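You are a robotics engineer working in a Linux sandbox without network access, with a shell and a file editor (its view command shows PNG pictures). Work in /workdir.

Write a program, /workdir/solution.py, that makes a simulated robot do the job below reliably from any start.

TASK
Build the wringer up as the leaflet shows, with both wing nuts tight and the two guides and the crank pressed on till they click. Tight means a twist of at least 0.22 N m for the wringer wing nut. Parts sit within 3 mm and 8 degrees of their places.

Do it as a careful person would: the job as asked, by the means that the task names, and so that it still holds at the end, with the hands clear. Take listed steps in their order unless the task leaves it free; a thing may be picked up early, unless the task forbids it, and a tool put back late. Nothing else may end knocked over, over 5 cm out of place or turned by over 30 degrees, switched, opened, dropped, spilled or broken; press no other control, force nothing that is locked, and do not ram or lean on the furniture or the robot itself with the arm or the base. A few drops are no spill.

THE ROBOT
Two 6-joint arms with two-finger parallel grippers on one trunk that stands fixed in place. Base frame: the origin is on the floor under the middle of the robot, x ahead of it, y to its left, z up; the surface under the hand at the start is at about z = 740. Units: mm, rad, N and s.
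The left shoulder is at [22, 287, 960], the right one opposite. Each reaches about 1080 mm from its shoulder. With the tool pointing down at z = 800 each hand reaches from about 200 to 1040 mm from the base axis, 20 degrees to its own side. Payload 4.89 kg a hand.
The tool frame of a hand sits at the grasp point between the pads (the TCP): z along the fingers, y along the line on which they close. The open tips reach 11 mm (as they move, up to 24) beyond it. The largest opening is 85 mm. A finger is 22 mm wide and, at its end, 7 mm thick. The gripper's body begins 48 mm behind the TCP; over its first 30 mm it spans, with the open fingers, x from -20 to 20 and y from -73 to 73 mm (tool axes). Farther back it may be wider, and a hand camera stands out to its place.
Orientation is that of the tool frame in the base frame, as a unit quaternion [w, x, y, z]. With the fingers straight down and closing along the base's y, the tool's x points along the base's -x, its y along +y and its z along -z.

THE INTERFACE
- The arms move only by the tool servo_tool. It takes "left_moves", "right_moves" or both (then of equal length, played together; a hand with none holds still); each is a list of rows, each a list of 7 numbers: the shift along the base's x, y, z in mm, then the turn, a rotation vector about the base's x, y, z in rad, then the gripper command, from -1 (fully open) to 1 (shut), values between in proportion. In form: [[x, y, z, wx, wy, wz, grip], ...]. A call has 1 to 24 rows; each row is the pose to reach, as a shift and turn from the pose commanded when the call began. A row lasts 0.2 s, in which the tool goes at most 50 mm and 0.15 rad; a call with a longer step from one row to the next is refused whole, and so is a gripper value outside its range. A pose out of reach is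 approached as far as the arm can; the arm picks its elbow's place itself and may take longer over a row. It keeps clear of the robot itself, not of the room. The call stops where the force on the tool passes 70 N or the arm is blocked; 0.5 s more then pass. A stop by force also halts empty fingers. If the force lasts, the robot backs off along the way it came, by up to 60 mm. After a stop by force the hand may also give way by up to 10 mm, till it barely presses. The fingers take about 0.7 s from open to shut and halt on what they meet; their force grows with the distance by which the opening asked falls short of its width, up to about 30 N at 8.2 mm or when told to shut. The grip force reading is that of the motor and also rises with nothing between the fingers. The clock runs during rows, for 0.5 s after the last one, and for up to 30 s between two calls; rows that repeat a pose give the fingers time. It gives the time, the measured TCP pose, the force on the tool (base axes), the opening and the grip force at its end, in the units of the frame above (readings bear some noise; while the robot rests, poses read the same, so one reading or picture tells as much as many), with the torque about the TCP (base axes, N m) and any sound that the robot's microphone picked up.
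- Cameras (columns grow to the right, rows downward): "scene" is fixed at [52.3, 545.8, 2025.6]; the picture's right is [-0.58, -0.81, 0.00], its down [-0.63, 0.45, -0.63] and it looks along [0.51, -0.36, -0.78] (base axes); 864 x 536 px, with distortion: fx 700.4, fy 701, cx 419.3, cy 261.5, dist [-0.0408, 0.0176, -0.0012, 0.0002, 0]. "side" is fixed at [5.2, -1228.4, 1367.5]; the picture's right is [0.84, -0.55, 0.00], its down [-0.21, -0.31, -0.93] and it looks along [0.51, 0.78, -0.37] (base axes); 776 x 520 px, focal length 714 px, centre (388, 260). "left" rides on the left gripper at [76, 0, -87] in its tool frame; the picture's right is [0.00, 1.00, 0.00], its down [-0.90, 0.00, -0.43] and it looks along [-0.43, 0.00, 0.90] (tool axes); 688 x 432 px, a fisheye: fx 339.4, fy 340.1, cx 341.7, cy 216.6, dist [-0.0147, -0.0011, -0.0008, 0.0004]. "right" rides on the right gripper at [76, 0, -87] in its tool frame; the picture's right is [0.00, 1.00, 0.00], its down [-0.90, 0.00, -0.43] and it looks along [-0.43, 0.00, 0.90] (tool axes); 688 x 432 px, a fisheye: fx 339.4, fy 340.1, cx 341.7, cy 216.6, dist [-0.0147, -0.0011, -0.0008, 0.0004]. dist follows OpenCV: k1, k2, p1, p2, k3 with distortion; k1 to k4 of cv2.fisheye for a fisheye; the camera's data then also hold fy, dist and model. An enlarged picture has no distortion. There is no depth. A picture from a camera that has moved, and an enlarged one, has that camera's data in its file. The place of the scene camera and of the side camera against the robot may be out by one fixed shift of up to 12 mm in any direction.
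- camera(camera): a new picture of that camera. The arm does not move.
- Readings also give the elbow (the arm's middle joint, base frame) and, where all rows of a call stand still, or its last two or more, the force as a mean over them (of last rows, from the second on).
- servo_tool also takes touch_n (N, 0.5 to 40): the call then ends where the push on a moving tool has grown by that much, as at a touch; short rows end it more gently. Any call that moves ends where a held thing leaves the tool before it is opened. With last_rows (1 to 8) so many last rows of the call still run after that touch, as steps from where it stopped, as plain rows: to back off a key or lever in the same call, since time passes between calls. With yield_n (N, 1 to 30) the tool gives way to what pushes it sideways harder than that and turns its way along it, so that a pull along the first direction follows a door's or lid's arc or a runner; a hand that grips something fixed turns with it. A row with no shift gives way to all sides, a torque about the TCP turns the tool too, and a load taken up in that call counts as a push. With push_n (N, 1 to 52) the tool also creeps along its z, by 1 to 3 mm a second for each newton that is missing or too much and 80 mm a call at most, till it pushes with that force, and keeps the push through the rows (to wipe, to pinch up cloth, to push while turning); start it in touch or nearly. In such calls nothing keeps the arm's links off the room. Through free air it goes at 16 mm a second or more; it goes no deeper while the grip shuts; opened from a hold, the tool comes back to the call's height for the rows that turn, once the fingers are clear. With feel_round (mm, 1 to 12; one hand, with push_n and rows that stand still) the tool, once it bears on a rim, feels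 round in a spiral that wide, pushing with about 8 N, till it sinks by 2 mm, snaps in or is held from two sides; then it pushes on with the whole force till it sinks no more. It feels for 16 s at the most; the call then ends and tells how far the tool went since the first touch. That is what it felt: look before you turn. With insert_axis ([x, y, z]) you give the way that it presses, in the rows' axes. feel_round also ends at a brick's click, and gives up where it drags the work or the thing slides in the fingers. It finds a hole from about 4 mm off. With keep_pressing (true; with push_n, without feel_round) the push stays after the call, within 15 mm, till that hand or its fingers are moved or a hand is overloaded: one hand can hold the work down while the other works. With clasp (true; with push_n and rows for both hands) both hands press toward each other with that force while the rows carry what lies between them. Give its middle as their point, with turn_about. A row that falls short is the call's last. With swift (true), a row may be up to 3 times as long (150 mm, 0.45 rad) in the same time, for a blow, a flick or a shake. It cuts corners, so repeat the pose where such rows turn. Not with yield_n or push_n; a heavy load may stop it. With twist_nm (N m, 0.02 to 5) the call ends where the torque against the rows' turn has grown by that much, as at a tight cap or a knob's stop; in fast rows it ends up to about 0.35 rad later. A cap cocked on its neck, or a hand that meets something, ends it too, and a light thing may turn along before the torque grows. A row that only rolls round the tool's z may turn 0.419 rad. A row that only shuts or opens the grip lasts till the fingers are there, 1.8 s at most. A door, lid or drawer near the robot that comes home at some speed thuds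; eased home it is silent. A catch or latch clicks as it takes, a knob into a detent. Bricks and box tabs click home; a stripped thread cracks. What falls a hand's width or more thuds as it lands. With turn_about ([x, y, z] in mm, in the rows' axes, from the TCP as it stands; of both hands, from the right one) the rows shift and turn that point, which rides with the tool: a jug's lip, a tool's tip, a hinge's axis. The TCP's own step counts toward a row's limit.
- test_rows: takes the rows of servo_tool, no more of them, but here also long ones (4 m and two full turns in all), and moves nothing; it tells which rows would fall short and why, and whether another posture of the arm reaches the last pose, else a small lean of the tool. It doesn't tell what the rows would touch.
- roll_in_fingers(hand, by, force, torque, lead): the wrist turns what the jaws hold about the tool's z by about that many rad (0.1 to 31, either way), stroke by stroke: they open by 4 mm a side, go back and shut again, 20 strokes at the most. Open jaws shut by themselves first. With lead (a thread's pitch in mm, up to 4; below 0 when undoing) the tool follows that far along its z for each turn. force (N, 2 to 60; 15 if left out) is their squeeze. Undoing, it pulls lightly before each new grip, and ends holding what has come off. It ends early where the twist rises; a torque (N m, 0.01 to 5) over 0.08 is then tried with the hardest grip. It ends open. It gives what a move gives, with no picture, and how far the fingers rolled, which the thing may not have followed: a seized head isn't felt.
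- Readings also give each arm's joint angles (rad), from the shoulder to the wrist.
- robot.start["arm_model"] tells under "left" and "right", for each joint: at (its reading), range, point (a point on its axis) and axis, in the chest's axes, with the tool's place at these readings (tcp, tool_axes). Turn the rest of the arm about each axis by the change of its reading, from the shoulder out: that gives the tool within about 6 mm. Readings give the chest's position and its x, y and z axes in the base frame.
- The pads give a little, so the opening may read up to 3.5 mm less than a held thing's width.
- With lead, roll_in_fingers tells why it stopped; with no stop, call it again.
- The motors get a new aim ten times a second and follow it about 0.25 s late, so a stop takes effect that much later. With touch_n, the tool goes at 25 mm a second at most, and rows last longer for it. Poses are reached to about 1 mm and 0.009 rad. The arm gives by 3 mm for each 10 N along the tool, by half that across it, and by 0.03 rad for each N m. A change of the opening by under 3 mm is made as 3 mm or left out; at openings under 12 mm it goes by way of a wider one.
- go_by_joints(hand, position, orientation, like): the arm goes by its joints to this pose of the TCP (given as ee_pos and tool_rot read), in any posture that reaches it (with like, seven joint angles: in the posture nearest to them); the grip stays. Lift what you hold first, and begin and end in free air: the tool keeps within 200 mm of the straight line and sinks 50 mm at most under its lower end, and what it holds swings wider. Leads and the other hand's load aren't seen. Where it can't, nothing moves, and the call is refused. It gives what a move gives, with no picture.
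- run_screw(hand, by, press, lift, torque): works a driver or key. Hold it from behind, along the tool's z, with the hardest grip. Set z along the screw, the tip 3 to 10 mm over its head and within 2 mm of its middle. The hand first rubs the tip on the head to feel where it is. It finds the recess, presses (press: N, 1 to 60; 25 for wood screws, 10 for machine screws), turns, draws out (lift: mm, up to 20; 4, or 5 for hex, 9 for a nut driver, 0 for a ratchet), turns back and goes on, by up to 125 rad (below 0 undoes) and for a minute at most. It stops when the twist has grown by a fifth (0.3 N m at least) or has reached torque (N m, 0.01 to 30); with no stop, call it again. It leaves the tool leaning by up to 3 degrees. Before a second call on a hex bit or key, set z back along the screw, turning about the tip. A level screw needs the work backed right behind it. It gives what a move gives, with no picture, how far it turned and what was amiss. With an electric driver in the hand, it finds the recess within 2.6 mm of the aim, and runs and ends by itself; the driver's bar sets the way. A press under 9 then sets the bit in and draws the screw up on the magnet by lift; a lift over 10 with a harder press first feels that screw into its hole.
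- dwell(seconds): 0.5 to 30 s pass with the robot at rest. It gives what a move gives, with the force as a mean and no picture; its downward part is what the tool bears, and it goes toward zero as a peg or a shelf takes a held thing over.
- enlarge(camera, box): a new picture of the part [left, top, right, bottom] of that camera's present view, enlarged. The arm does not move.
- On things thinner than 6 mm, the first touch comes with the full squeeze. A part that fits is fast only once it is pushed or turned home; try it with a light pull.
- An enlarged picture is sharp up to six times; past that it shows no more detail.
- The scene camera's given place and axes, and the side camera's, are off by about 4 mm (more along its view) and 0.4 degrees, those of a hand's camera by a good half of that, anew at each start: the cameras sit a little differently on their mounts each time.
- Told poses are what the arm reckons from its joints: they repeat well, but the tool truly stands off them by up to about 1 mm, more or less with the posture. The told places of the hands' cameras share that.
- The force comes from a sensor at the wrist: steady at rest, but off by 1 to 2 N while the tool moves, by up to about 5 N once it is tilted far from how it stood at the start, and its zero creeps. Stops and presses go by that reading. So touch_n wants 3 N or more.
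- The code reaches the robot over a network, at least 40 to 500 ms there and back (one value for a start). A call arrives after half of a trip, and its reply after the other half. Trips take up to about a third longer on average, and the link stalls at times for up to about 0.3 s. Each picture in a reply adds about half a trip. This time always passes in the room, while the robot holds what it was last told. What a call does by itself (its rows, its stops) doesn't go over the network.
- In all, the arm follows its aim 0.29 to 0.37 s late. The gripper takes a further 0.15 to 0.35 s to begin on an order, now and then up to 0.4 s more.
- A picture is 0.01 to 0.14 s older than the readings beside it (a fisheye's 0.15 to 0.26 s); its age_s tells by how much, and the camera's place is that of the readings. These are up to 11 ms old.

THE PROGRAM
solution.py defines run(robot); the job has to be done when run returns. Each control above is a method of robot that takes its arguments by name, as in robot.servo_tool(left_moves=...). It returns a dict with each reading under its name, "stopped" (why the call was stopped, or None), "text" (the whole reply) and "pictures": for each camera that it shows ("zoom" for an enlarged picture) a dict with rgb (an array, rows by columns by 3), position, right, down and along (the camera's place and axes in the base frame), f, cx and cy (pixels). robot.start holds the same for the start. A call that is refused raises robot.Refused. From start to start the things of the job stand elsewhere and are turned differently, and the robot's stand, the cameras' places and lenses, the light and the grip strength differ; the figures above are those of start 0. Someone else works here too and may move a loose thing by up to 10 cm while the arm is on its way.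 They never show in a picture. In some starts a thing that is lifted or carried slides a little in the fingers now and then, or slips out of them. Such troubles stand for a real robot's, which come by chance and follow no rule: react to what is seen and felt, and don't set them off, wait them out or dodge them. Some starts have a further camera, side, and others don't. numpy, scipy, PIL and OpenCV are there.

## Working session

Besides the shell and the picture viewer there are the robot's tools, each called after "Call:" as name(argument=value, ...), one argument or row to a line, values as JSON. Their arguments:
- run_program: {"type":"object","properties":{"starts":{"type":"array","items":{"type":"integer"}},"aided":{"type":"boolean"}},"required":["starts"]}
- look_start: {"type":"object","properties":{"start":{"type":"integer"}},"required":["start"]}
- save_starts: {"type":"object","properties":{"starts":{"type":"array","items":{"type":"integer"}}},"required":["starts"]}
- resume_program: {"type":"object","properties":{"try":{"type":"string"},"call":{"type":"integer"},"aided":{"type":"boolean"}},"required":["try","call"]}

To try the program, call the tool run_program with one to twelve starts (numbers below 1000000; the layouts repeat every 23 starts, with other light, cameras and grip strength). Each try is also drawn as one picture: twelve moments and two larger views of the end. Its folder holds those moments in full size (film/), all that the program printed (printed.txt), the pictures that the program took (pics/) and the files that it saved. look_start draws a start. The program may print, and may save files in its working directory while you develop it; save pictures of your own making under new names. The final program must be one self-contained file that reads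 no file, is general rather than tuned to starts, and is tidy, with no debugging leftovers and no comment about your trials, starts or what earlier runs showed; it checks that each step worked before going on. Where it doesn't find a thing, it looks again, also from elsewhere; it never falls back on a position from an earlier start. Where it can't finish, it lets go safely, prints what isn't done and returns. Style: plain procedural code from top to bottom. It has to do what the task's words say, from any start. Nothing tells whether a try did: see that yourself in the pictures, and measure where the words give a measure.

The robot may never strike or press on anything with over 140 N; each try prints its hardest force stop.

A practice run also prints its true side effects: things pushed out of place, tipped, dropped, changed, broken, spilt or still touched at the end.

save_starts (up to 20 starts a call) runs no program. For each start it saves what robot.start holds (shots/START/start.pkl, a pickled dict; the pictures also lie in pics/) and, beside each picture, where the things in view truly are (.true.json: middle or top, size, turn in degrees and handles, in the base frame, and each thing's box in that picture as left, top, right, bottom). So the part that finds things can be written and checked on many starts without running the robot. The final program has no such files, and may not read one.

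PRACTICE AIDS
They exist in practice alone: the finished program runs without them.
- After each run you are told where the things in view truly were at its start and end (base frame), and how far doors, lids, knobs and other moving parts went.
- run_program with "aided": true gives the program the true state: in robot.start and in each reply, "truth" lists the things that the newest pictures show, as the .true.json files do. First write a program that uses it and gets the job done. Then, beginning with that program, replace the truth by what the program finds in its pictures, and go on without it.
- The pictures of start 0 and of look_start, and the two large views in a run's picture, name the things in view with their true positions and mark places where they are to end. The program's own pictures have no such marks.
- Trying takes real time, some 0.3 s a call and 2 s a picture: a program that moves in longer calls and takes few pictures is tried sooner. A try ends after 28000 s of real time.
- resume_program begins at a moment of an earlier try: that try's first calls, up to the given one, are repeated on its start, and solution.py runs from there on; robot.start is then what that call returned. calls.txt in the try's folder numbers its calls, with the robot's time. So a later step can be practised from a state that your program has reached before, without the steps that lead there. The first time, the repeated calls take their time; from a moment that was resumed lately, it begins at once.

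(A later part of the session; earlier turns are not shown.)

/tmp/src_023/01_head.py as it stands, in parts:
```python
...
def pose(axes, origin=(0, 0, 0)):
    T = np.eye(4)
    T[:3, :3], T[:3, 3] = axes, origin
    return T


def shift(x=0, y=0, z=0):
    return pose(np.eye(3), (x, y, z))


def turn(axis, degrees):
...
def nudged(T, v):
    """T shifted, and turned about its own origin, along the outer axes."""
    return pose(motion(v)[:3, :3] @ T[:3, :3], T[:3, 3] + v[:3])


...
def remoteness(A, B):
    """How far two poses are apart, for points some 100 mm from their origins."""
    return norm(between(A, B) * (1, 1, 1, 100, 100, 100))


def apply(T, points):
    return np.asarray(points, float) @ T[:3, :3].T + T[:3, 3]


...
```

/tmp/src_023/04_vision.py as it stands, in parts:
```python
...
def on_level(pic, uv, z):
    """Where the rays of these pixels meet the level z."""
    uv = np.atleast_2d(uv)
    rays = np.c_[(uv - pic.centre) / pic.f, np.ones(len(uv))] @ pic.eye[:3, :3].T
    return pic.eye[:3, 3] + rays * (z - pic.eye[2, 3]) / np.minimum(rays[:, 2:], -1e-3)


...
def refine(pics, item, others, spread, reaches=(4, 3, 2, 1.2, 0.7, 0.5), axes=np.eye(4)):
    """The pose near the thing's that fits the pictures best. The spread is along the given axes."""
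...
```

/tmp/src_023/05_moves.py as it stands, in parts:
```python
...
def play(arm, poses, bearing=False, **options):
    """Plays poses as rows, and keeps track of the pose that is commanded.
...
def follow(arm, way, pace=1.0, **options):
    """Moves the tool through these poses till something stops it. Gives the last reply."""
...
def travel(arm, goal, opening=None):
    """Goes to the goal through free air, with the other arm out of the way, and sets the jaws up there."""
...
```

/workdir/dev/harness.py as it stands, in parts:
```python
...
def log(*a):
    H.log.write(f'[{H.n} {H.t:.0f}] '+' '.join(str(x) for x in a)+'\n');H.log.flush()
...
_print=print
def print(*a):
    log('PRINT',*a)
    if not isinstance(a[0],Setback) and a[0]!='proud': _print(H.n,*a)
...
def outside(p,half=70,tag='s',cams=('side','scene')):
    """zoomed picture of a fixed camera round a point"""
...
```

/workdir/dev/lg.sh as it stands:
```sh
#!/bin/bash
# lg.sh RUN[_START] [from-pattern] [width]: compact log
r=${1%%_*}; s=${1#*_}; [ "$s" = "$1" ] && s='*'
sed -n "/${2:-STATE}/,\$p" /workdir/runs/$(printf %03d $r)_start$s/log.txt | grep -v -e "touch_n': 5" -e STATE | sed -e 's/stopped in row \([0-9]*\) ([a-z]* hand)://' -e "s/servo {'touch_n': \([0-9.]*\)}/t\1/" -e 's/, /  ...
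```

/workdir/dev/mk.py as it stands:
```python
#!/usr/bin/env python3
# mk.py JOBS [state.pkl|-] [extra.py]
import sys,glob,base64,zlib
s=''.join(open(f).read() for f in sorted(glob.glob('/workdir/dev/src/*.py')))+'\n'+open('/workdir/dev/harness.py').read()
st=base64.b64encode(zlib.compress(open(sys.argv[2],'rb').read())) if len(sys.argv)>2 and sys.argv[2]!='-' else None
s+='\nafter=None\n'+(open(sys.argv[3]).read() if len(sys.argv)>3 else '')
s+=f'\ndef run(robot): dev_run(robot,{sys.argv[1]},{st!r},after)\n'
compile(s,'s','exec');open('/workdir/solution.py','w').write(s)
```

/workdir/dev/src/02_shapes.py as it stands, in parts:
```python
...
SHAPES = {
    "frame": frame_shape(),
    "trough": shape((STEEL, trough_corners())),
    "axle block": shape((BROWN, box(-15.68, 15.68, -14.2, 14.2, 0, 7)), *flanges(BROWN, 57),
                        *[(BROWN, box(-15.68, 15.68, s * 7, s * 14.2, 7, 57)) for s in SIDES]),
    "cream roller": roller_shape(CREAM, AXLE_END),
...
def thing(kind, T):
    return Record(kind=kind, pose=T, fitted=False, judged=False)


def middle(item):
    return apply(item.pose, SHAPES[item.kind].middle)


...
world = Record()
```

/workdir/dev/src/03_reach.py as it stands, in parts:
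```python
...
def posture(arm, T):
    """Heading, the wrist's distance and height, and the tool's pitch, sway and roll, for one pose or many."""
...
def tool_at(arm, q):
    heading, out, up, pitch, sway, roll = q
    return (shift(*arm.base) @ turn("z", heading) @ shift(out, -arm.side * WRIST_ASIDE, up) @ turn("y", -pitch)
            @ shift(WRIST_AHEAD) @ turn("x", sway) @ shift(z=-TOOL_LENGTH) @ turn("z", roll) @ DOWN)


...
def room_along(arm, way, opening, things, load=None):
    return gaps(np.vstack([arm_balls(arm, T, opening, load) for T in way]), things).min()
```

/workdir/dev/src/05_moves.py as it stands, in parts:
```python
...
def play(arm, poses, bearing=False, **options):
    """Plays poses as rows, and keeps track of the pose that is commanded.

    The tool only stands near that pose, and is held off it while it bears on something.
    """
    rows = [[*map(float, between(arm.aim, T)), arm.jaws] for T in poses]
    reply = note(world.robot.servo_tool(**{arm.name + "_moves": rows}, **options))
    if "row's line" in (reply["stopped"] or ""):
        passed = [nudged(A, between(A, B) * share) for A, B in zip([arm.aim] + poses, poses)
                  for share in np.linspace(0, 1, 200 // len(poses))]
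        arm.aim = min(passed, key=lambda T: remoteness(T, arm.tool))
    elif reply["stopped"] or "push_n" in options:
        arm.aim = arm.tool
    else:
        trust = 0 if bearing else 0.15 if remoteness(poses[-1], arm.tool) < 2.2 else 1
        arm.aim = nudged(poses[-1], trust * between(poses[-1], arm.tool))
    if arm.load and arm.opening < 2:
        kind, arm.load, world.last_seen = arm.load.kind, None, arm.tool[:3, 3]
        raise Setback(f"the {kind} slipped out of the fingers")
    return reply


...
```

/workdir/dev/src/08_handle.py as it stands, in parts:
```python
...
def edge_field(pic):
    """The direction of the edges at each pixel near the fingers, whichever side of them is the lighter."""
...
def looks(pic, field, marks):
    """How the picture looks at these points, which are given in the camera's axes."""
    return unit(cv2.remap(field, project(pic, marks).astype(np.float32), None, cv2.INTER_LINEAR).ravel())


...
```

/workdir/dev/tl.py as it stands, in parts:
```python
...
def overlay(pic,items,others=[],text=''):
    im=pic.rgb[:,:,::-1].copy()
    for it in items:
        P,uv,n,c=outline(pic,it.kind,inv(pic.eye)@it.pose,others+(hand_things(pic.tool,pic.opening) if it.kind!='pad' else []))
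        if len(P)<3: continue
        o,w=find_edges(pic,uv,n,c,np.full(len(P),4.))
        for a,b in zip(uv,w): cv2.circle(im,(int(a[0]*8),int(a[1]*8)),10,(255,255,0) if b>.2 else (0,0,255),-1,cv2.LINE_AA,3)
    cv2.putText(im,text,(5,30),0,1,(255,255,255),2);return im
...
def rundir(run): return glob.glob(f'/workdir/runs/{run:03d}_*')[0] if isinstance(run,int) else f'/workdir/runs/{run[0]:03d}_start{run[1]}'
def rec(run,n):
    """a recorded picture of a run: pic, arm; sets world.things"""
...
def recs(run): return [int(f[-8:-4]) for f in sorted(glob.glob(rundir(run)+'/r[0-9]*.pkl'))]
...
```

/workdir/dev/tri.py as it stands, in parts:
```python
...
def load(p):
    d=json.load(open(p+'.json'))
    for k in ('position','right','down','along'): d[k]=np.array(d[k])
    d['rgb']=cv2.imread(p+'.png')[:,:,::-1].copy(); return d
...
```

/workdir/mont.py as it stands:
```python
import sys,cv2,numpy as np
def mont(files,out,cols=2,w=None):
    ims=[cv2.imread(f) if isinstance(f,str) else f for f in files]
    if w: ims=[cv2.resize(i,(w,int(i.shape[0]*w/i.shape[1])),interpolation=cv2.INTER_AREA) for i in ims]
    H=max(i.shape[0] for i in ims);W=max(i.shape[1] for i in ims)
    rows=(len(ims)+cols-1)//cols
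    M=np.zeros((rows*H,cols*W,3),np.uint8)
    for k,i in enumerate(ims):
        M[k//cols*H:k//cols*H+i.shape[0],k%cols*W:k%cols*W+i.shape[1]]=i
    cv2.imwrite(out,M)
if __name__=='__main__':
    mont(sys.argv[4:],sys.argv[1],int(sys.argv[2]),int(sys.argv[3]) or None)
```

```bash
cd /workdir; d=runs/024_start57; python3 mont.py pics/m1.png 4 390 $d/v0931* $d/v0936* $d/v0945* $d/v0948* $d/v0950* $d/v0963* $d/v0965* $d/v0155*; dev/lg.sh 24_57 '===== 10' 170 | sed -n '1,14p' | cut -c1-120 | tail -4; grep -h 'wing nut' runs/024_start{48,62}/log.txt | grep -e measure -e 'let go' -e PICK | cut -c1-170 | head -40
```

```text
925 PRINT there is no way to take the wing nut to its place
925 PRINT there is no way to take the wing nut to its place
925 PRINT there is no way to take the wing nut to its place
925 PICK wing nut [701. -150. 748.] left 4.8 k 0 [[-0.0 0.0 -91.0] [0.0 -0.0 -9.0] [22.0 -4.0 -10.0] [-50.0 55.0 -35.0] 
[474 892] PICK wing nut [ 939. -343.  748.] right 2.7 k 0 [[21.0, -6.0, -15.0], [-52.0, -52.0, 31.0], [0.0, -0.0, -56.0], [-0.0, 0.0, 12.0]]
[482 912] measure wing nut 0.93 [1. 1.] [-2.03 -0.76  0.    0.    0.   -0.93] true [-1.2  0.7 -0.2]
[484 917] measure wing nut 0.9 [1. 1.] [-0.11  0.08  0.    0.    0.    0.14] true [-1.3  0.8 -0.2]
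[496 945] let go wing nut [-198.71    4.46    1.51] tilt [-0.  0.]
[498 947] measure wing nut 0.84 [1.   0.92] [1.5  0.53 0.   0.   0.   0.14] true [-0.5  0.5  0.4]
[498 947] PICK wing nut [652.   6. 749.] left 0.1 k 0 [[-0.0, 0.0, -56.0], [-0.0, 0.0, 12.0]]
[506 968] measure wing nut 0.86 [1.   0.93] [ 1.15  0.15  0.    0.    0.   -0.01] true [0.7 0.7 0.4]
[508 973] measure wing nut 0.8 [1.   0.99] [ 0.05 -0.26  0.    0.    0.   -0.06] true [0.7 0.4 0.4]
[523 1001] let go wing nut [-21.66 117.85 221.33] tilt [-0.2  0. ]
[537 1193] PICK wing nut [ 622. -185.  748.] left 3.6 k 0 [[4.0, -22.0, -80.0], [-52.0, 53.0, -32.0], [0.0, 0.0, 55.0], [1.0, -0.0, -11.0]]
[543 1203] measure wing nut 0.92 [1. 1.] [ 0.66  0.72 -0.    0.    0.    0.39] true [ 1.1  1.7 -0.2]
[545 1208] measure wing nut 0.89 [1.   0.93] [ 0.37  0.28 -0.    0.   -0.    0.14] true [ 1.5  2.  -0.2]
[555 1227] let go wing nut [-200.24    3.99    1.09] tilt [ 0.  -0.2]
[557 1228] measure wing nut 0.85 [1.   0.91] [ 0.98  0.68  0.   -0.    0.   -0.09] true [ 1.  -0.3  0.4]
[557 1228] PICK wing nut [651.   6. 749.] right 0.8 k 0 [[-0.0, -0.0, 55.0], [1.0, -0.0, -11.0]]
[563 1247] measure wing nut 0.87 [1.   0.91] [-0.77  1.22  0.   -0.    0.   -0.03] true [0.2 0.9 0.4]
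[565 1252] measure wing nut 0.81 [1.   0.99] [-0.11 -0.13  0.   -0.    0.   -0.13] true [0.1 0.8 0.4]
[585 1294] let go wing nut [  23.51 -120.94  221.13] tilt [-1.6  0.2]
[92 192] measure wing nut 0.91 [1.   0.99] [ 1.26  0.16 -0.   -0.    0.   -0.08] true [ 1.  -0.9 -0.2]
[94 199] measure wing nut 0.93 [1.   0.97] [-0.03 -0.07 -0.    0.    0.    0.49] true [ 0.9 -0.9 -0.2]
[106 222] PICK wing nut [ 924. -299.  748.] right 12.2 k 8 [[-11.0, 11.0, 136.0], [10.0, 11.0, 47.0], [-32.0, 22.0, -31.0], [52.0, 4.0, 3.0], [0.0, 0.0, 4.0], [0.0, -0.0,
[112 236] measure wing nut 0.56 [1.   0.99] [ 0.86 -0.55  0.    0.    0.    6.49] true [ 0.8 -1.4  0.8]
[114 242] measure wing nut 0.39 [1.   0.96] [-0.65  0.14  0.    0.    0.    2.06] true [-0.  -1.   0.8]
```

View /workdir/pics/m1.png

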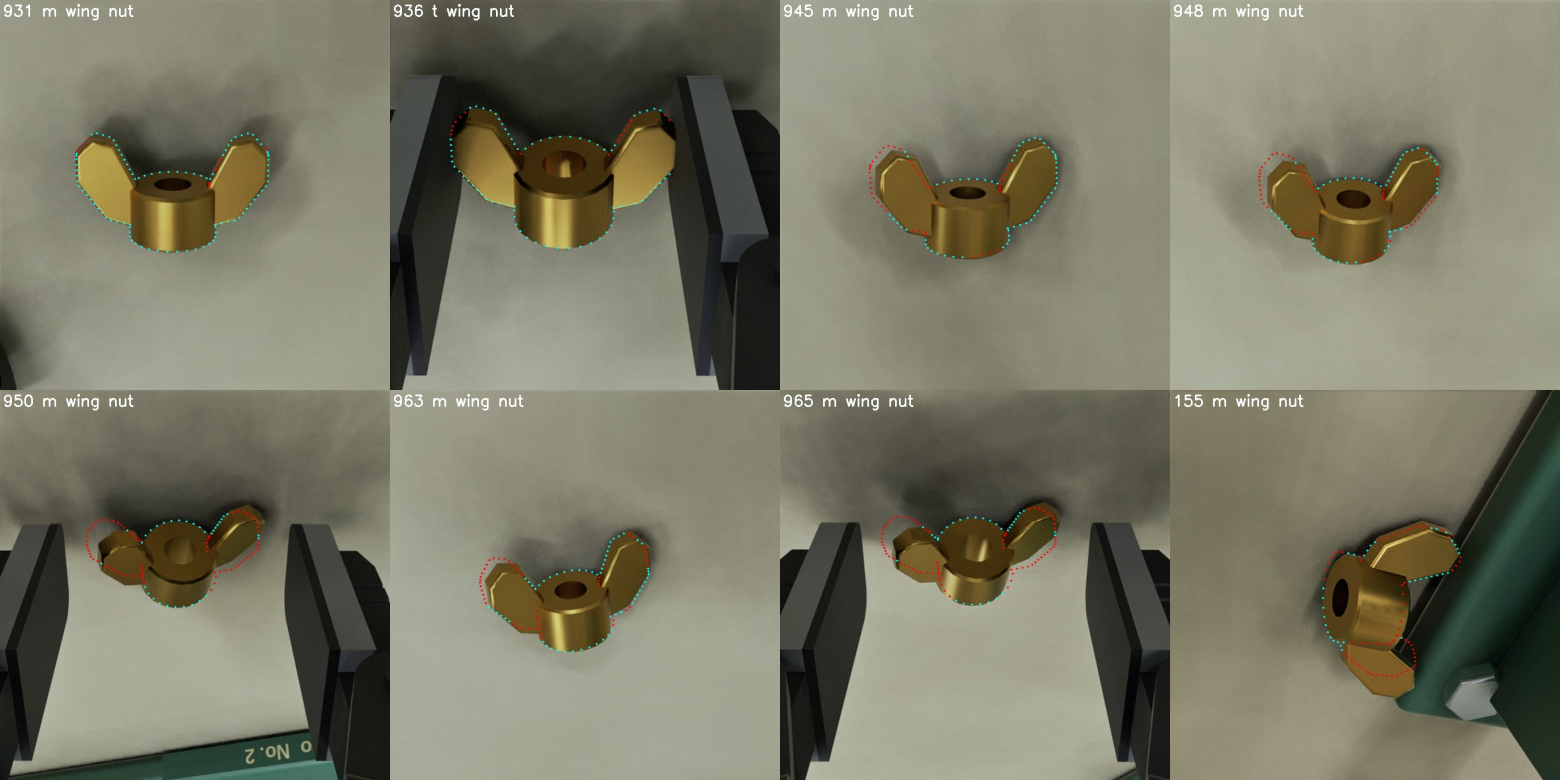

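```bash
cd /workdir; cat > dev/t12.py <<'E'
exec(open('/workdir/dev/tl.py').read())
ims=[]
for run,ns in (((24,57),(945,948,950)),((24,57),(959,963,965)),((24,57),(155,157,161)),((24,57),(109,115,117)),((24,62),(112,114)),((24,57),(931,933))):
    ns=[n for n in ns if n in recs(run)]
    pics=[rec(run,n)[0] for n in ns]
    c=on_level(pics[-1],pics[-1].size/2,748)[0]
    it=min([t for t in world.things if t.kind=='wing nut'],key=lambda t:norm(middle(t)-c))
    best=(0,None)
    for a in (-23,0,23):
      for yaw in (-25,-12,0,12,25):
        T=nudged(it.pose@turn('z',a),np.array([0,0,0,0,0,np.radians(yaw)]))
        T=shift(*middle(it)-middle(thing('wing nut',T)))@T
        T,ag=refine(pics,thing('wing nut',T),[world.frame],(8,8,1,.2,.2,.2),(3,3,2,2,1.2,.7,.5,.4))
        if ag>best[0]: best=(ag,T)
    ag,T=best
    print(ns,round(ag,2),'up in nut axes',T[2,:3],'pitch',np.degrees(np.arcsin(T[2,2])).round(1),'roll',np.degrees(np.arctan(T[2,0]/T[2,1])).round(1),'low',apply(T,SHAPES['wing nut'].corners)[:,2].min().round(1))
    ims.append(overlay(pics[-1],[thing('wing nut',T)]))
cv2.imwrite('/workdir/pics/m1.png',cv2.resize(np.vstack([np.hstack(ims[:3]),np.hstack(ims[3:])]),None,fx=.5,fy=.5))
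# stable facets of the model
form=SHAPES['wing nut'];h=ConvexHull(form.corners);com=np.array([0,0,6.5])
for eq,s in zip(h.equations,h.simplices):
    p=com-eq[:3]*(eq[:3]@com+eq[3]);A=np.c_[form.corners[s],np.ones(3)].T;w=np.linalg.lstsq(A,np.r_[p,1],rcond=None)[0]
    if w.min()>-.03 and eq[0]>=-1e-6 and eq[1]>=-1e-6: print((-eq[:3]).round(2),round(-(eq[:3]@com+eq[3]),2),w.round(2))
E
python3 dev/t12.py
```

```text
[945, 948, 950] 0.85 up in nut axes [ 0.32  0.95 -0.02] pitch -1.1 roll 18.9 low 739.3
[959, 963, 965] 0.89 up in nut axes [ 0.32  0.95 -0.01] pitch -0.5 roll 18.8 low 739.4
[155, 157, 161] 0.9 up in nut axes [-0.33  0.94  0.  ] pitch 0.0 roll -19.3 low 739.5
[109, 115, 117] 0.92 up in nut axes [-0.34  0.94 -0.  ] pitch -0.2 roll -19.7 low 739.6
[112, 114] 0.92 up in nut axes [ 0.29  0.96 -0.05] pitch -2.9 roll 16.9 low 741.1
[931, 933] 0.95 up in nut axes [0.02 1.   0.  ] pitch 0.1 roll 0.9 low 740.8
[ 0.   -0.85 -0.52] 7.79 [0.06 0.88 0.06]
[-0.1  -0.91 -0.4 ] 7.85 [0.33 0.65 0.02]
[-0.32 -0.94 -0.05] 7.41 [0.05 0.31 0.65]
[-0.66 -0.41  0.63] 10.11 [0.58 0.39 0.03]
[ 0.  0. -1.] 12.3 [ 0.5  0.5 -0. ]
[ 0.  0. -1.] 12.3 [0.5 0.5 0. ]
[-0.11 -0.99 -0.05] 7.4 [0.28 0.22 0.51]
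[-0.75 -0.   -0.66] 18.49 [0.02 0.5  0.48]
[-0. -0.  1.] 6.5 [0.5 0.5 0. ]
[-0. -0.  1.] 6.5 [ 0.5 -0.   0.5]
```

```bash
cd /workdir; for f in runs/0{12,13,18,19,2[0-4]}_start*/log.txt; do grep -B14 'slipped out' $f | grep -e PICK -e 'left the tool' -e slipped | sed -e 's/ F \[.*w 0.0//' -e 's/k 0.*//' -e 's/the held thing.*//' | tr '\n' ' ' | sed -e 's/out of the fingers/\n/g' | sed "s|^|$(dirname $f | cut -c6-) |" | grep slipped | cut -c1-230; done; dev/lg.sh 24_62 '===== 0' 150 | sed -n '8,20p' | grep -e 'let go' -e measure; dev/lg.sh 24_54 '===== 6' 190 | grep -v -e rack -e missing | awk '{k=$2 $3 $4 $5 $6; if(k!=p) print; p=k}' | head -40
```

```text
024_start46 [145 257] PICK axle block [ 737. -374.  768.] right 4.9  [156 276]    servo {} [743.5, -374.6, 851.3] stopped in row 5 (right hand):  [156 276] PRINT the axle block slipped 
024_start48 [812 1917] PICK crank [651.   7. 773.] right 1.3  [822 1934]    servo {} [672.0, -31.0, 828.1] stopped in row 6 (right hand):  [822 1934] PRINT the crank slipped 
024_start54 [721 2008] PICK pressure block [935. 411. 761.] left 5.3  [733 2035]    servo {} [933.3, 408.4, 892.2] F [1.2, 0.1, -0.8] M [-0.01, 0.18, 0.0] w 20.3 stops so far: 2 | stopped in row 4 (left hand):  [733 2035] PRINT st
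024_start57 [758 2961] PICK pressure block [651.  55. 761.] right 1.5  [770 2983]    servo {} [653.8, 52.8, 1053.4] heard: thud | stopped in row 12 (right hand):  [770 2983] PRINT the pressure block slipped 
024_start62 [106 222] PICK wing nut [ 924. -299.  748.] right 12.2 k 8 [[-11.0, 11.0, 136.0], [10.0, 11.0, 47.0], [-32.0, 22.0, -31.0], [52.0, 4.0, 3.0], [0.0, 0.0, 4.0], [0.0, -0.0, -1.0]] [119 249]    servo {} [921.1, -301.2, 83
024_start62  [429 855] PICK spring [1052. -276.  756.] right 3.8  [441 878]    servo {} [1047.0, -279.5, 833.2] stopped in row 6 (right hand):  [441 878] PRINT the spring slipped 
024_start63 [169 294]    servo {} [845.5, -104.1, 1033.9] heard: thud | stopped in row 15 (right hand):  [169 294] PRINT the trough slipped 
112 measure wing nut 0.56 [1. 0.99] [0.86 -0.55 0. 0. 0. 6.49] true [0.8 -1.4 0.8]
114 measure wing nut 0.39 [1. 0.96] [-0.65 0.14 0. 0. 0. 2.06] true [-0. -1. 0.8]
119 servo {} [921.1 -301.2 832.9] F [0.0 -1.5 0.3] M [0.24 0.01 -0.06] w 0.0 the held thing left the tool; the commanded pose is now the measured one
663 ===== 6 pressure block
663 SHOVE wing nut [1015. 300. 748.] left 14.2 [0. 29. 0.] 85 to [1015. 325. 748.]
664 servo {} [959.8 267.2 869.2] F [1.1 0.3 -0.5] M [-0.07 0.14 0.01] w 85.0 stops so far: 2
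666 measure wing nut 0.63 [1. 0.95] [0.48 0.83 0. 0. -0. 5.47] true [0. 0.5 0.8]
666 PRINT the place is out of reach
666 PICK wing nut [1015. 300. 748.] left 17.0 k -16 [[14.0 6.0 21.0] [4.0 15.0 76.0] [20.0 -9.0 -22.0] [-53.0 -52.0 31.0] [0.0 0.0 79.0] [0.0 0.0 4.0]]
667 servo {} [958.7 291.6 1037.2] F [1.5 0.5 0.3] M [-0.09 0.24 -0.01] w 85.0 stops so far: 2
668 servo {} [958.7 291.8 1036.9] F [1.4 0.4 0.1] M [-0.07 0.22 -0.01] w 34.6 stops so far: 2
669 servo {} [1011.3 298.2 871.4] F [1.2 -0.3 0.1] M [0.02 0.19 0.03] w 34.6 stops so far: 2
671 measure wing nut 0.64 [1. 1.] [-0.62 -1.11 -0. -0. -0. -5.59] true [0.1 -0.1 0.8]
671 PRINT something lies in the way
671 SHOVE wing nut [1015. 300. 748.] left 14.1 [0. 29. 0.] 85 to [1015. 325. 748.]
672 servo {} [959.6 291.3 1037.1] F [1.3 0.3 -0.2] M [-0.06 0.2 -0.01] w 34.6 stops so far: 2
673 servo {} [959.6 291.4 1037.1] F [1.3 0.1 -0.2] M [-0.03 0.21 -0.01] w 85.0 stops so far: 2
674 servo {} [959.7 267.5 869.1] F [1.2 0.2 -0.3] M [-0.04 0.16 0.01] w 85.0 stops so far: 2
676 measure wing nut 0.64 [1. 0.95] [0.36 0.97 0. 0. -0. 5.21] true [-0.2 0.4 0.8]
676 PRINT the place is out of reach
676 PICK wing nut [1015. 300. 748.] left 16.5 k -16 [[14.0 6.0 21.0] [4.0 15.0 76.0] [20.0 -9.0 -22.0] [-53.0 -52.0 31.0] [0.0 0.0 79.0] [0.0 0.0 4.0]]
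677 servo {} [959.1 291.3 1037.1] F [0.9 0.2 -0.1] M [-0.05 0.14 -0.01] w 85.0 stops so far: 2
678 servo {} [959.0 291.2 1037.1] F [1.1 0.2 0.2] M [-0.04 0.18 -0.01] w 35.3 stops so far: 2
679 servo {} [1010.6 299.0 871.3] F [1.1 0.3 0.1] M [-0.05 0.19 0.01] w 35.3 stops so far: 2
681 measure wing nut 0.59 [1. 1.] [-0.34 -0.66 0. 0. -0. -5.2] true [0.2 0.2 0.8]
681 PRINT something lies in the way
681 SHOVE wing nut [1015. 300. 748.] left 14.5 [0. 29. 0.] 85 to [1015. 325. 748.]
682 servo {} [959.2 291.6 1037.0] F [1.1 -0.3 0.3] M [0.04 0.19 -0.01] w 35.3 stops so far: 2
683 servo {} [958.8 291.4 1037.1] F [1.1 0.4 0.3] M [-0.08 0.2 -0.01] w 85.0 stops so far: 2
684 servo {} [960.0 266.7 869.8] F [1.0 -0.2 0.4] M [0.03 0.12 -0.01] w 85.0 stops so far: 2
686 measure wing nut 0.64 [1. 0.95] [0.43 0.69 -0. 0. -0. 5.43] true [-0.1 0.4 0.8]
686 PRINT the place is out of reach
686 PICK wing nut [1015. 300. 748.] left 16.9 k -16 [[14.0 6.0 21.0] [4.0 15.0 76.0] [20.0 -9.0 -22.0] [-53.0 -52.0 31.0] [0.0 0.0 79.0] [0.0 0.0 4.0]]
687 servo {} [958.3 291.3 1037.4] F [1.3 0.3 0.1] M [-0.06 0.2 -0.01] w 85.0 stops so far: 2
688 servo {} [958.6 291.3 1036.9] F [1.2 0.0 -0.1] M [-0.02 0.2 0.01] w 35.3 stops so far: 2
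689 servo {} [1011.4 298.6 871.2] F [2.0 0.2 0.0] M [-0.02 0.32 0.03] w 35.3 stops so far: 2
691 measure wing nut 0.59 [1. 1.] [-0.28 -0.86 0. 0. -0. -5.36] true [0.3 0. 0.8]
691 PRINT something lies in the way
691 SHOVE wing nut [1015. 300. 748.] left 14.2 [0. 29. 0.] 85 to [1015. 325. 748.]
692 servo {} [958.4 291.4 1037.4] F [1.0 0.2 -0.2] M [-0.02 0.15 -0.01] w 35.3 stops so far: 2
693 servo {} [958.5 291.1 1037.1] F [0.9 0.2 0.4] M [-0.04 0.16 -0.01] w 84.7 stops so far: 2
694 servo {} [960.2 267.4 869.9] F [1.4 0.6 0.3] M [-0.1 0.19 -0.01] w 84.7 stops so far: 2
696 measure wing nut 0.63 [1. 0.95] [0.36 0.83 -0. 0. -0. 5.19] true [-0. 0.4 0.8]
```

```bash
cd /workdir; dev/lg.sh 24_54 '^\[721' 330 | head -14;  dev/lg.sh 24_46 '^\[156' 150 | head -6;  dev/lg.sh 24_57 '^\[770' 150 | grep -v missing| head -5; dev/lg.sh 24_62 '^\[441' 150 | grep -v missing| head -6;  dev/lg.sh 24_62 '^\[119' 150 | grep -v missing| head -6
```

```text
721 measure wing nut 0.59 [1. 1.] [-0.53 -0.56 0. -0. -0. -5.32] true [0.2 0.2 0.8]
721 PRINT something lies in the way
721 PICK pressure block [935. 411. 761.] left 5.3 k 0 [[-6.0 3.0 152.0] [5.0 5.0 43.0] [6.0 -8.0 -53.0] [10.0 1.0 4.0]]
722 servo {} [994.7 321.6 916.2] F [1.3 0.6 -0.4] M [-0.08 0.17 0.01] w 35.7 stops so far: 2
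723 servo {} [994.6 321.6 916.7] F [1.2 0.2 -0.4] M [-0.02 0.16 0.01] w 52.5 stops so far: 2
724 servo {} [938.3 406.3 870.4] F [1.1 0.1 -0.3] M [-0.01 0.15 0.04] w 52.5 stops so far: 2
726 measure pressure block 0.87 [1. 0.91] [-0.53 2.45 0. -0. -0. 0.09] true [-0.4 1.6 0.6]
728 measure pressure block 0.9 [1. 0.91] [-0.42 0.26 0.01 -0. 0. 0.21] true [-0.8 1.8 0.6]
730 servo {} [945.0 409.6 767.0] F [1.1 0.7 -0.4] M [-0.08 0.14 0.04] w 42.7 stops so far: 2
731 take 0.89 [-0.87 -0.57 0.18 -0.22 -0. 0.15] w 42.7 true [-0.5 1.7 -0.4]
732 servo {} [945.0 410.0 826.9] F [1.0 0.7 -1.3] M [-0.09 0.12 0.02] w 42.7 stops so far: 2
733 servo {} [933.3 408.4 892.2] F [1.2 0.1 -0.8] M [-0.01 0.18 0.0] w 20.3 stops so far: 2 | the held thing left the tool; the commanded pose is now the measured one
733 PRINT the held thing left the tool; the commanded pose is now the measured one
734 servo {} [945.7 408.7 807.0] F [1.3 1.0 -0.9] M [-0.11 0.19 0.05] w 0.0 stops so far: 2
156 servo {} [743.5 -374.6 851.3] F [-0.6 -0.4 0.5] M [-0.04 -0.02 -0.01] w 0.0 the held thing left the tool; the commanded pose is now the measured o
156 PRINT the axle block slipped out of the fingers
161 recognise ['rack'] 0 None
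162 recognise ['axle block'] 0.85 ('axle block' ([745. -374. 768.]) ([1.6 0.4 -0.5]))
162 missing []
162 PICK axle block [745. -374. 768.] right 4.9 k 0 [[15.0 2.0 8.0] [14.0 -6.0 -21.0]]
770 servo {} [653.8 52.8 1053.4] F [-2.1 2.2 -1.4] M [-0.29 -0.29 -0.09] w 0.0 heard: thud | the held thing left the tool; the commanded pose is now t
770 PRINT the pressure block slipped out of the fingers
776 recognise ['rack'] 0.69 ('rack' ([695. 380. 758.]) None)
777 recognise ['pressure block'] 0.82 ('pressure block' ([658. -28. 756.]) ([-0.4 -1. -0.3]))
777 PICK pressure block [658. -28. 756.] left 5.3 k 0 [[-35.0 53.0 -49.0] [29.0 -6.0 -10.0] [8.0 5.0 33.0] [10.0 -3.0 -16.0]]
441 servo {} [1047.0 -279.5 833.2] F [0.3 -1.5 -0.3] M [0.12 -0.01 0.09] w 0.0 the held thing left the tool; the commanded pose is now the measured on
441 PRINT the spring slipped out of the fingers
446 recognise ['rack'] 0.7 ('rack' ([697. 180. 758.]) None)
447 recognise ['spring' 'guide'] 0.85 ('spring' ([1037. -296. 749.]) ([-0.3 -1.7 0.4]))
450 recognise ['wing nut'] 0.57 ('wing nut' ([1025. -350. 748.]) ([1.4 -1.4 0.8]))
455 recognise ['wing nut'] 0.69 ('wing nut' ([1025. -351. 748.]) ([0.6 -2.2 0.8]))
119 servo {} [921.1 -301.2 832.9] F [0.0 -1.5 0.3] M [0.24 0.01 -0.06] w 0.0 the held thing left the tool; the commanded pose is now the measured one
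119 PRINT the wing nut slipped out of the fingers
125 recognise ['rack'] 0.51 ('rack' ([584. 102. 758.]) None)
128 recognise ['wing nut'] 0.57 ('wing nut' ([1026. -348. 749.]) ([1.8 1.3 2.4]))
133 recognise ['rack'] 0.49 ('rack' ([696. 181. 758.]) None)
134 recognise ['rack'] 0.66 ('rack' ([749. 589. 758.]) None)
```

```bash
cd /workdir
cat > dev/e13.py <<'E'
def survey():
    world.frame=thing('frame',shift(850,350,740));world.things.append(world.frame)
def after():
    arm=world.arms[0];stud=np.array([827,469,965.5])-arm.base
    def at(u,v,h,pitch=35):
        d=np.hypot(*stud[:2]);head=np.arctan2(stud[1],stud[0])-np.arcsin(v/d)
        return tool_at(arm,(np.degrees(head),np.sqrt(d*d-v*v)-u,stud[2]+h,pitch,0,90))
    travel(arm,at(0,0,220),0)
    def probe(a,b):
        follow(arm,[at(a[0],a[1],110),at(*a)])
        for k in range(3):
            r=play(arm,[at(*p) for p in np.linspace(a,b,72)[24*k:24*k+24]],True)
            if r['stopped'] or 'leant' in r['text']: break
        q=posture(arm,arm.tool);s=apply(turn('z',-q[0]),stud)
        log('PROBE',a,'u v h',(s-[q[1],0,q[2]]).round(1),'gap',room_along(arm,[arm.tool],0,world.things).round(1),re.findall(r'the left (.*?) leant',r['text']),(r['stopped'] or '')[:50],q[3:].round(1))
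        follow(arm,[at(*a),at(a[0],a[1],110)])
    for v in (60,40,0,-40,-80,-134,-160): probe((0,v,85),(0,v,15))
    for v in (40,0,-40,-80): probe((-35,v,85),(-35,v,15))
    for v in (50,25,0,-40,-70): probe((95,v,20),(30,v,20))
    for u in (-30,0,25): probe((u,110,10),(u,40,10))
    follow(arm,[at(0,0,110)]);outside(arm.base+stud+[0,0,110],170,'a',('side',));outside(arm.base+stud+[0,0,110],170,'b',('scene',))
    _print(world.robot.start['arm_model']['left'])
E
cd dev; ./mk.py '[]' - e13.py
```

```text
(no output)
```

Call:
run_program(
  starts=[54],
  aided=true,
)

```text
start 54: the program ran to its end; ended at 60 s after 18 calls; force stops 0; side effects: none; picture: runs/025_start54/film.png
truly, at the start (base frame, mm): drip trough middle [695.0, 385.0, 752.0], turned -71.0 degrees; forked axle block middle [715.0, 158.0, 768.0], turned 103.0 degrees; forked axle block middle [646.0, -81.0, 768.0], turned -8.0 degrees; cream driven roller middle [658.0, 666.0, 766.0], turned 180.0 degrees; red top roller middle [732.0, 680.0, 766.0], turned 0.0 degrees; pale pressure block middle [741.0, -45.0, 760.0], turned -39.0 degrees; pale pressure block middle [935.0, 412.0, 760.0], turned -22.0 degrees; steel coil spring middle [733.0, 100.0, 756.0], turned -131.0 degrees; steel coil spring middle [631.0, 18.0, 756.0], turned -139.0 degrees; green top yoke middle [812.0, 664.0, 746.0], turned -87.0 degrees; beech feed board middle [904.0, 781.0, 746.0], turned 82.0 degrees; wringer wing nut middle [1020.0, 295.0, 748.0], turned -134.0 degrees; wringer wing nut middle [1016.0, -15.0, 748.0], turned 70.0 degrees; black cloth guide middle [640.0, 246.0, 751.0], turned 47.0 degrees; black cloth guide middle [781.0, 81.0, 751.0], turned 155.0 degrees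; wringer crank middle [896.0, 97.0, 753.0], turned -27.0 degrees
truly, at the end (base frame, mm): drip trough middle [695.0, 385.0, 752.0], turned -71.0 degrees; forked axle block middle [715.0, 158.0, 768.0], turned 103.0 degrees; forked axle block middle [646.0, -81.0, 768.0], turned -8.0 degrees; cream driven roller middle [658.0, 666.0, 766.0], turned 180.0 degrees; red top roller middle [732.0, 680.0, 766.0], turned 0.0 degrees; pale pressure block middle [741.0, -45.0, 760.0], turned -39.0 degrees; pale pressure block middle [935.0, 412.0, 760.0], turned -22.0 degrees; steel coil spring middle [733.0, 100.0, 756.0], turned -131.0 degrees; steel coil spring middle [631.0, 18.0, 756.0], turned -139.0 degrees; green top yoke middle [812.0, 664.0, 746.0], turned -87.0 degrees; beech feed board middle [904.0, 781.0, 746.0], turned 82.0 degrees; wringer wing nut middle [1020.0, 295.0, 748.0], turned -134.0 degrees; wringer wing nut middle [1016.0, -15.0, 748.0], turned 70.0 degrees; black cloth guide middle [640.0, 246.0, 751.0], turned 47.0 degrees; black cloth guide middle [781.0, 81.0, 751.0], turned 155.0 degrees; wringer crank middle [896.0, 97.0, 753.0], turned -27.0 degrees
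17 [('dev_run', 1724), ('after', 1755), ('probe', 1750), ('play', 698), ('f', 1635), ('call', 68), ('_answer', 54)] Refused('row 1 steps farther than a row can; nothing moved')
17 real 30
```

```bash
cd /workdir; grep PROBE runs/025_start54/log.txt | cut -c1-200; ls runs/025_start54
```

```text
[10 38] PROBE (0, 60, 85) u v h [ -1.4  60.8 -15.8] gap -0.3 []  [34.8  0.2 90. ]
[15 58] PROBE (0, 40, 85) u v h [ -0.2  50.  -22.7] gap -5.2 ['forearm']  [35.5  0.3 90.1]
calls.txt
film
film.png
log.txt
pics
printed.txt
solution.py
state99.pkl
```

```bash
cd /workdir/dev; python3 - <<'E'
s=open('e13.py').read()
a=s.index("        follow(arm,[at(a[0],a[1],110),at(*a)])");b=s.index("        q=posture")
s=s[:a]+'''        follow(arm,[at(a[0],a[1],110),at(*a)])
        for p in np.linspace(a,b,36):
            if room_along(arm,[at(*p)],0,world.things)>24: continue
            r=follow(arm,[at(*p)],bearing=True)
            if r['stopped'] or 'leant' in r['text'] or remoteness(arm.tool,at(*p))>3: break
'''+s[b:]
s=s.replace("(r['stopped'] or '')[:50]","re.findall(r'up to (\\d+)',r['text']),remoteness(arm.tool,at(*p)).round(1)")
open('e13.py','w').write(s)
E
./mk.py '[]' - e13.py
```

```text
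(no output)
```

Call:
run_program(
  starts=[54],
  aided=true,
)

```text
start 54: the program ran to its end; ended at 288 s after 239 calls; force stops 0; side effects: none; picture: runs/026_start54/film.png
truly, at the start (base frame, mm): drip trough middle [695.0, 385.0, 752.0], turned -71.0 degrees; forked axle block middle [715.0, 158.0, 768.0], turned 103.0 degrees; forked axle block middle [646.0, -81.0, 768.0], turned -8.0 degrees; cream driven roller middle [658.0, 666.0, 766.0], turned 180.0 degrees; red top roller middle [732.0, 680.0, 766.0], turned 0.0 degrees; pale pressure block middle [741.0, -45.0, 760.0], turned -39.0 degrees; pale pressure block middle [935.0, 412.0, 760.0], turned -22.0 degrees; steel coil spring middle [733.0, 100.0, 756.0], turned -131.0 degrees; steel coil spring middle [631.0, 18.0, 756.0], turned -139.0 degrees; green top yoke middle [812.0, 664.0, 746.0], turned -87.0 degrees; beech feed board middle [904.0, 781.0, 746.0], turned 82.0 degrees; wringer wing nut middle [1020.0, 295.0, 748.0], turned -134.0 degrees; wringer wing nut middle [1016.0, -15.0, 748.0], turned 70.0 degrees; black cloth guide middle [640.0, 246.0, 751.0], turned 47.0 degrees; black cloth guide middle [781.0, 81.0, 751.0], turned 155.0 degrees; wringer crank middle [896.0, 97.0, 753.0], turned -27.0 degrees
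truly, at the end (base frame, mm): drip trough middle [695.0, 385.0, 752.0], turned -71.0 degrees; forked axle block middle [715.0, 158.0, 768.0], turned 103.0 degrees; forked axle block middle [646.0, -81.0, 768.0], turned -8.0 degrees; cream driven roller middle [658.0, 666.0, 766.0], turned 180.0 degrees; red top roller middle [732.0, 680.0, 766.0], turned 0.0 degrees; pale pressure block middle [741.0, -45.0, 760.0], turned -39.0 degrees; pale pressure block middle [935.0, 412.0, 760.0], turned -22.0 degrees; steel coil spring middle [733.0, 100.0, 756.0], turned -131.0 degrees; steel coil spring middle [631.0, 18.0, 756.0], turned -139.0 degrees; green top yoke middle [812.0, 664.0, 746.0], turned -87.0 degrees; beech feed board middle [904.0, 781.0, 746.0], turned 82.0 degrees; wringer wing nut middle [1020.0, 295.0, 748.0], turned -134.0 degrees; wringer wing nut middle [1016.0, -15.0, 748.0], turned 70.0 degrees; black cloth guide middle [640.0, 246.0, 751.0], turned 47.0 degrees; black cloth guide middle [781.0, 81.0, 751.0], turned 155.0 degrees; wringer crank middle [896.0, 97.0, 753.0], turned -27.0 degrees
{'at': [-0.41591, -0.26512, 0.0, 1.91061, 1.64707, 1.56853, -0.41207], 'range': [[-2.96706, 2.96706], [-1.65806, 1.95477], [0.0, 0.0], [0.03491, 2.86234], [-1.15192, 4.76475], [-2.96706, 2.96706], [-3.05433, 3.05433]], 'point': [[60.0, 420.0, 0.0], [115.8, 293.8, 0.0], [115.8, 293.8, 0.0], [-39.0, 368.6, 410.2], [318.6, 526.5, 380.9], [369.9, 410.4, 380.9], [461.6, 450.6, 281.1]], 'axis': [[0.0, 0.0, -1.0], [-0.404, 0.9148, 0.0], [0.0, 0.0, 0.0], [-0.404, 0.9148, 0.0], [0.404, -0.9148, 0.0], [0.9148, 0.404, 0.0016], [-0.0023, 0.0014, 1.0]], 'slides': [False, False, False, False, False, False, False], 'tcp': [461.9, 450.4, 139.0], 'tool_axes': [[-1.0, -0.0038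, -0.0023], [-0.0038, 1.0, -0.0014], [0.0023, -0.0014, -1.0]]}
239 real 162
```

```bash
cd /workdir; grep PROBE runs/026_start54/log.txt | cut -c1-200; ls runs/026_start54
```

```text
[27 42] PROBE (0, 60, 85) u v h [ -0.7  60.2 -16.4] gap 0.4 [] [] 0.7 [34.7  0.1 90.1]
[43 60] PROBE (0, 40, 85) u v h [  0.4  40.9 -37.8] gap 0.2 ['forearm'] ['8'] 2.1 [35.2 -0.1 90.1]
[49 67] PROBE (0, 0, 85) u v h [  0.6  -0.7 -61.6] gap 18.6 ['forearm'] ['7'] 1.7 [35.3 -0.2 89.8]
[59 79] PROBE (0, -40, 85) u v h [  0.1 -39.8 -54.4] gap 11.4 ['forearm'] ['8'] 2.2 [35.2  0.  90. ]
[77 99] PROBE (0, -80, 85) u v h [  0.1 -80.  -38.5] gap -4.5 ['forearm'] ['8'] 2.3 [35.2  0.  90. ]
[96 120] PROBE (0, -134, 85) u v h [   0.5 -134.4  -49.5] gap -3.7 ['forearm'] ['9'] 2.8 [35.  -0.1 89.8]
[117 143] PROBE (0, -160, 85) u v h [   0.4 -159.8  -38.4] gap -4.0 ['forearm'] ['10'] 2.1 [35.2  0.1 89.9]
[127 155] PROBE (-35, 40, 85) u v h [-35.   40.5 -40. ] gap 13.7 ['forearm'] ['5'] 2.1 [35.2 -0.  90.1]
[134 164] PROBE (-35, 0, 85) u v h [-34.5  -0.4 -56.7] gap 16.9 ['forearm'] ['13'] 3.1 [35.3 -0.1 90. ]
[144 175] PROBE (-35, -40, 85) u v h [-35.1 -40.3 -43.8] gap 11.4 ['forearm'] ['5'] 1.4 [35.1 -0.1 90. ]
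[164 197] PROBE (-35, -80, 85) u v h [-34.9 -80.  -27.5] gap -0.3 ['forearm'] ['12'] 2.9 [35.1  0.1 89.9]
[168 203] PROBE (95, 50, 20) u v h [ 93.3  49.1 -17. ] gap -10.7 [] [] 3.3 [35.  -0.  89.6]
[190 227] PROBE (95, 25, 20) u v h [ 59.   23.5 -21.3] gap 17.0 ['forearm'] ['6'] 1.0 [34.7 -0.3 90. ]
[203 242] PROBE (95, 0, 20) u v h [ 68.4   0.3 -19.5] gap 25.1 ['forearm'] ['25'] 2.8 [35.2  0.1 90. ]
[220 262] PROBE (95, -40, 20) u v h [ 60.6 -39.6 -20.2] gap 17.7 ['forearm'] ['12'] 1.6 [34.8  0.1 89.9]
[223 266] PROBE (95, -70, 20) u v h [ 88.8 -66.1 -34.6] gap -7.0 [] [] 11.0 [33.8  0.7 89. ]
[226 272] PROBE (-30, 110, 10) u v h [-28.4 112.1 -32.7] gap -2.5 ['forearm'] ['38'] 23.8 [35.3  0.2 90.2]
[229 277] PROBE (0, 110, 10) u v h [  1.2 110.5 -17. ] gap -3.4 ['forearm'] ['81'] 9.0 [35.5  0.  90. ]
[233 283] PROBE (25, 110, 10) u v h [ 20.7 111.8 -16.1] gap -6.1 [] [] 3.1 [33.9  0.9 90.4]
calls.txt
film
film.png
log.txt
pics
printed.txt
solution.py
state99.pkl
v0237_a.jpg
v0239_b.jpg
```

```bash
cd /workdir
for s in 46 48 54 57 62 63; do echo $s $(dev/lg.sh 24_$s cal 100 | sed -n '1,/===== 0/p' | grep rack | cut -d' ' -f1,4,6-8| tr '\n' ' '); done
cat > dev/t13.py <<'E'
exec(open('/workdir/dev/tl.py').read())
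for run in [(24,s) for s in (46,48,54,57,62)]+[(19,18),(21,18)]:
    try: L=open(rundir(run)+'/log.txt').read().split('\n')
    except: continue
    out=[]
    for l in L:
        m=re.match(r'\[(\d+) \d+\] load ([a-z ]+) [\d.]+ .*true \[(.*)\]',l)
        if not m: continue
        n=int(m[1])
        try: pic,arm=rec(run,n);load=arm.load;load.look
        except Exception as e: continue
        field,up=edge_field(pic),pic.eye[2,:3];ds=np.arange(-3,16,.25)
        sc=np.array([load.look@looks(pic,field,load.marks-d*up) for d in ds]);k=sc.argmax()
        far=sc[abs(ds-ds[k])>2.5].max()
        if abs(ds[k])>.6 or sc[k]-far<.15: out.append(f'{n} {m[2][:6]} d{ds[k]} s{sc[k]:.2f} z{sc[12]:.2f} far{far:.2f} t{m[3].split()[-1]}')
    print(run,len([l for l in L if '] load' in l]),' | '.join(out))
E
python3 dev/t13.py
```

```text
46 45 0.46 ([697. 233. 758.]) 46 0 59 0.42 ([613. 319. 758.]) 66 0.54 ([516. -346. 758.]) 67 0
48 47 0.47 ([697. 331. 758.]) 48 0 55 0.4 ([624. 252. 758.]) 56 0 72 0.42 ([582. 253. 758.]) 73 0 74 0 75 0
54 48 0 58 0.42 ([623. 600. 758.]) 59 0 60 0 73 0.48 ([586. 619. 758.]) 74 0.49 ([522. -132. 758.]) 75 0
57 47 0.47 ([695. 377. 758.]) 48 0 49 0 58 0.5 ([695. 380. 758.]) 59 0.32 ([572. -57. 758.]) 60 0 74 0.45 ([555. 448. 758.]) 81 0.44 ([586. 300. 758.]) 82 0 83 0 90 0.36 ([553. -29. 758.])
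62 46 0.48 ([696. 181. 758.]) 47 0 48 0 49 0.66 ([750. 589. 758.]) 64 0.42 ([605. 258. 758.]) 65 0.59 ([687. 590. 758.]) 75 0 76 0 77 0 78 0
63 46 0.47 ([696. 230. 758.]) 47 0 48 0 61 0.45 ([617. 306. 758.]) 69 0.42 ([577. 138. 758.]) 70 0 71 0.36 ([558. -369. 758.]) 72 0.33 ([554. -416. 758.])
(24, 46) 13 
(24, 48) 32 363 pressu d2.75 s0.85 z0.43 far0.43 t0.1 | 515 wing n d1.25 s0.78 z0.15 far0.15 t-0. | 572 wing n d2.75 s0.72 z-0.07 far0.10 t0.1 | 846 crank d0.75 s0.44 z0.42 far0.32 t-0.3 | 850 crank d0.25 s0.53 z0.53 far0.40 t-1.1 | 853 crank d11.75 s0.43 z0.43 far0.43 t-14. | 856 crank d6.25 s0.30 z0.24 far0.29 t-22.
(24, 54) 13 178 trough d-0.75 s0.34 z0.30 far0.07 t-0.5 | 187 trough d0.75 s0.33 z0.28 far0.07 t-0.8 | 194 trough d-1.75 s0.24 z0.14 far0.06 t0.1 | 648 pressu d2.5 s0.76 z0.47 far0.47 t0.
(24, 57) 14 
(24, 62) 29 347 pressu d4.25 s0.54 z0.31 far0.37 t1. | 351 pressu d0.0 s0.50 z0.50 far0.40 t0.6 | 353 pressu d0.0 s0.47 z0.47 far0.39 t0.2 | 355 pressu d1.75 s0.49 z0.45 far0.34 t-1.1 | 358 pressu d-1.75 s0.55 z0.51 far0.42 t0.7 | 360 pressu d0.0 s0.49 z0.49 far0.34 t0.2 | 362 pressu d0.0 s0.50 z0.50 far0.35 t0. | 365 pressu d0.0 s0.47 z0.47 far0.35 t0. | 376 pressu d0.0 s0.46 z0.46 far0.33 t0.7 | 379 pressu d0.0 s0.49 z0.49 far0.42 t0.4 | 381 pressu d0.25 s0.50 z0.50 far0.36 t0.1 | 383 pressu d0.0 s0.46 z0.46 far0.37 t0.3 | 386 pressu d0.0 s0.37 z0.37 far0.29 t0.2
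(19, 18) 10 
(21, 18) 6 184 guide d-1.75 s0.36 z0.05 far0.16 t0.5
```

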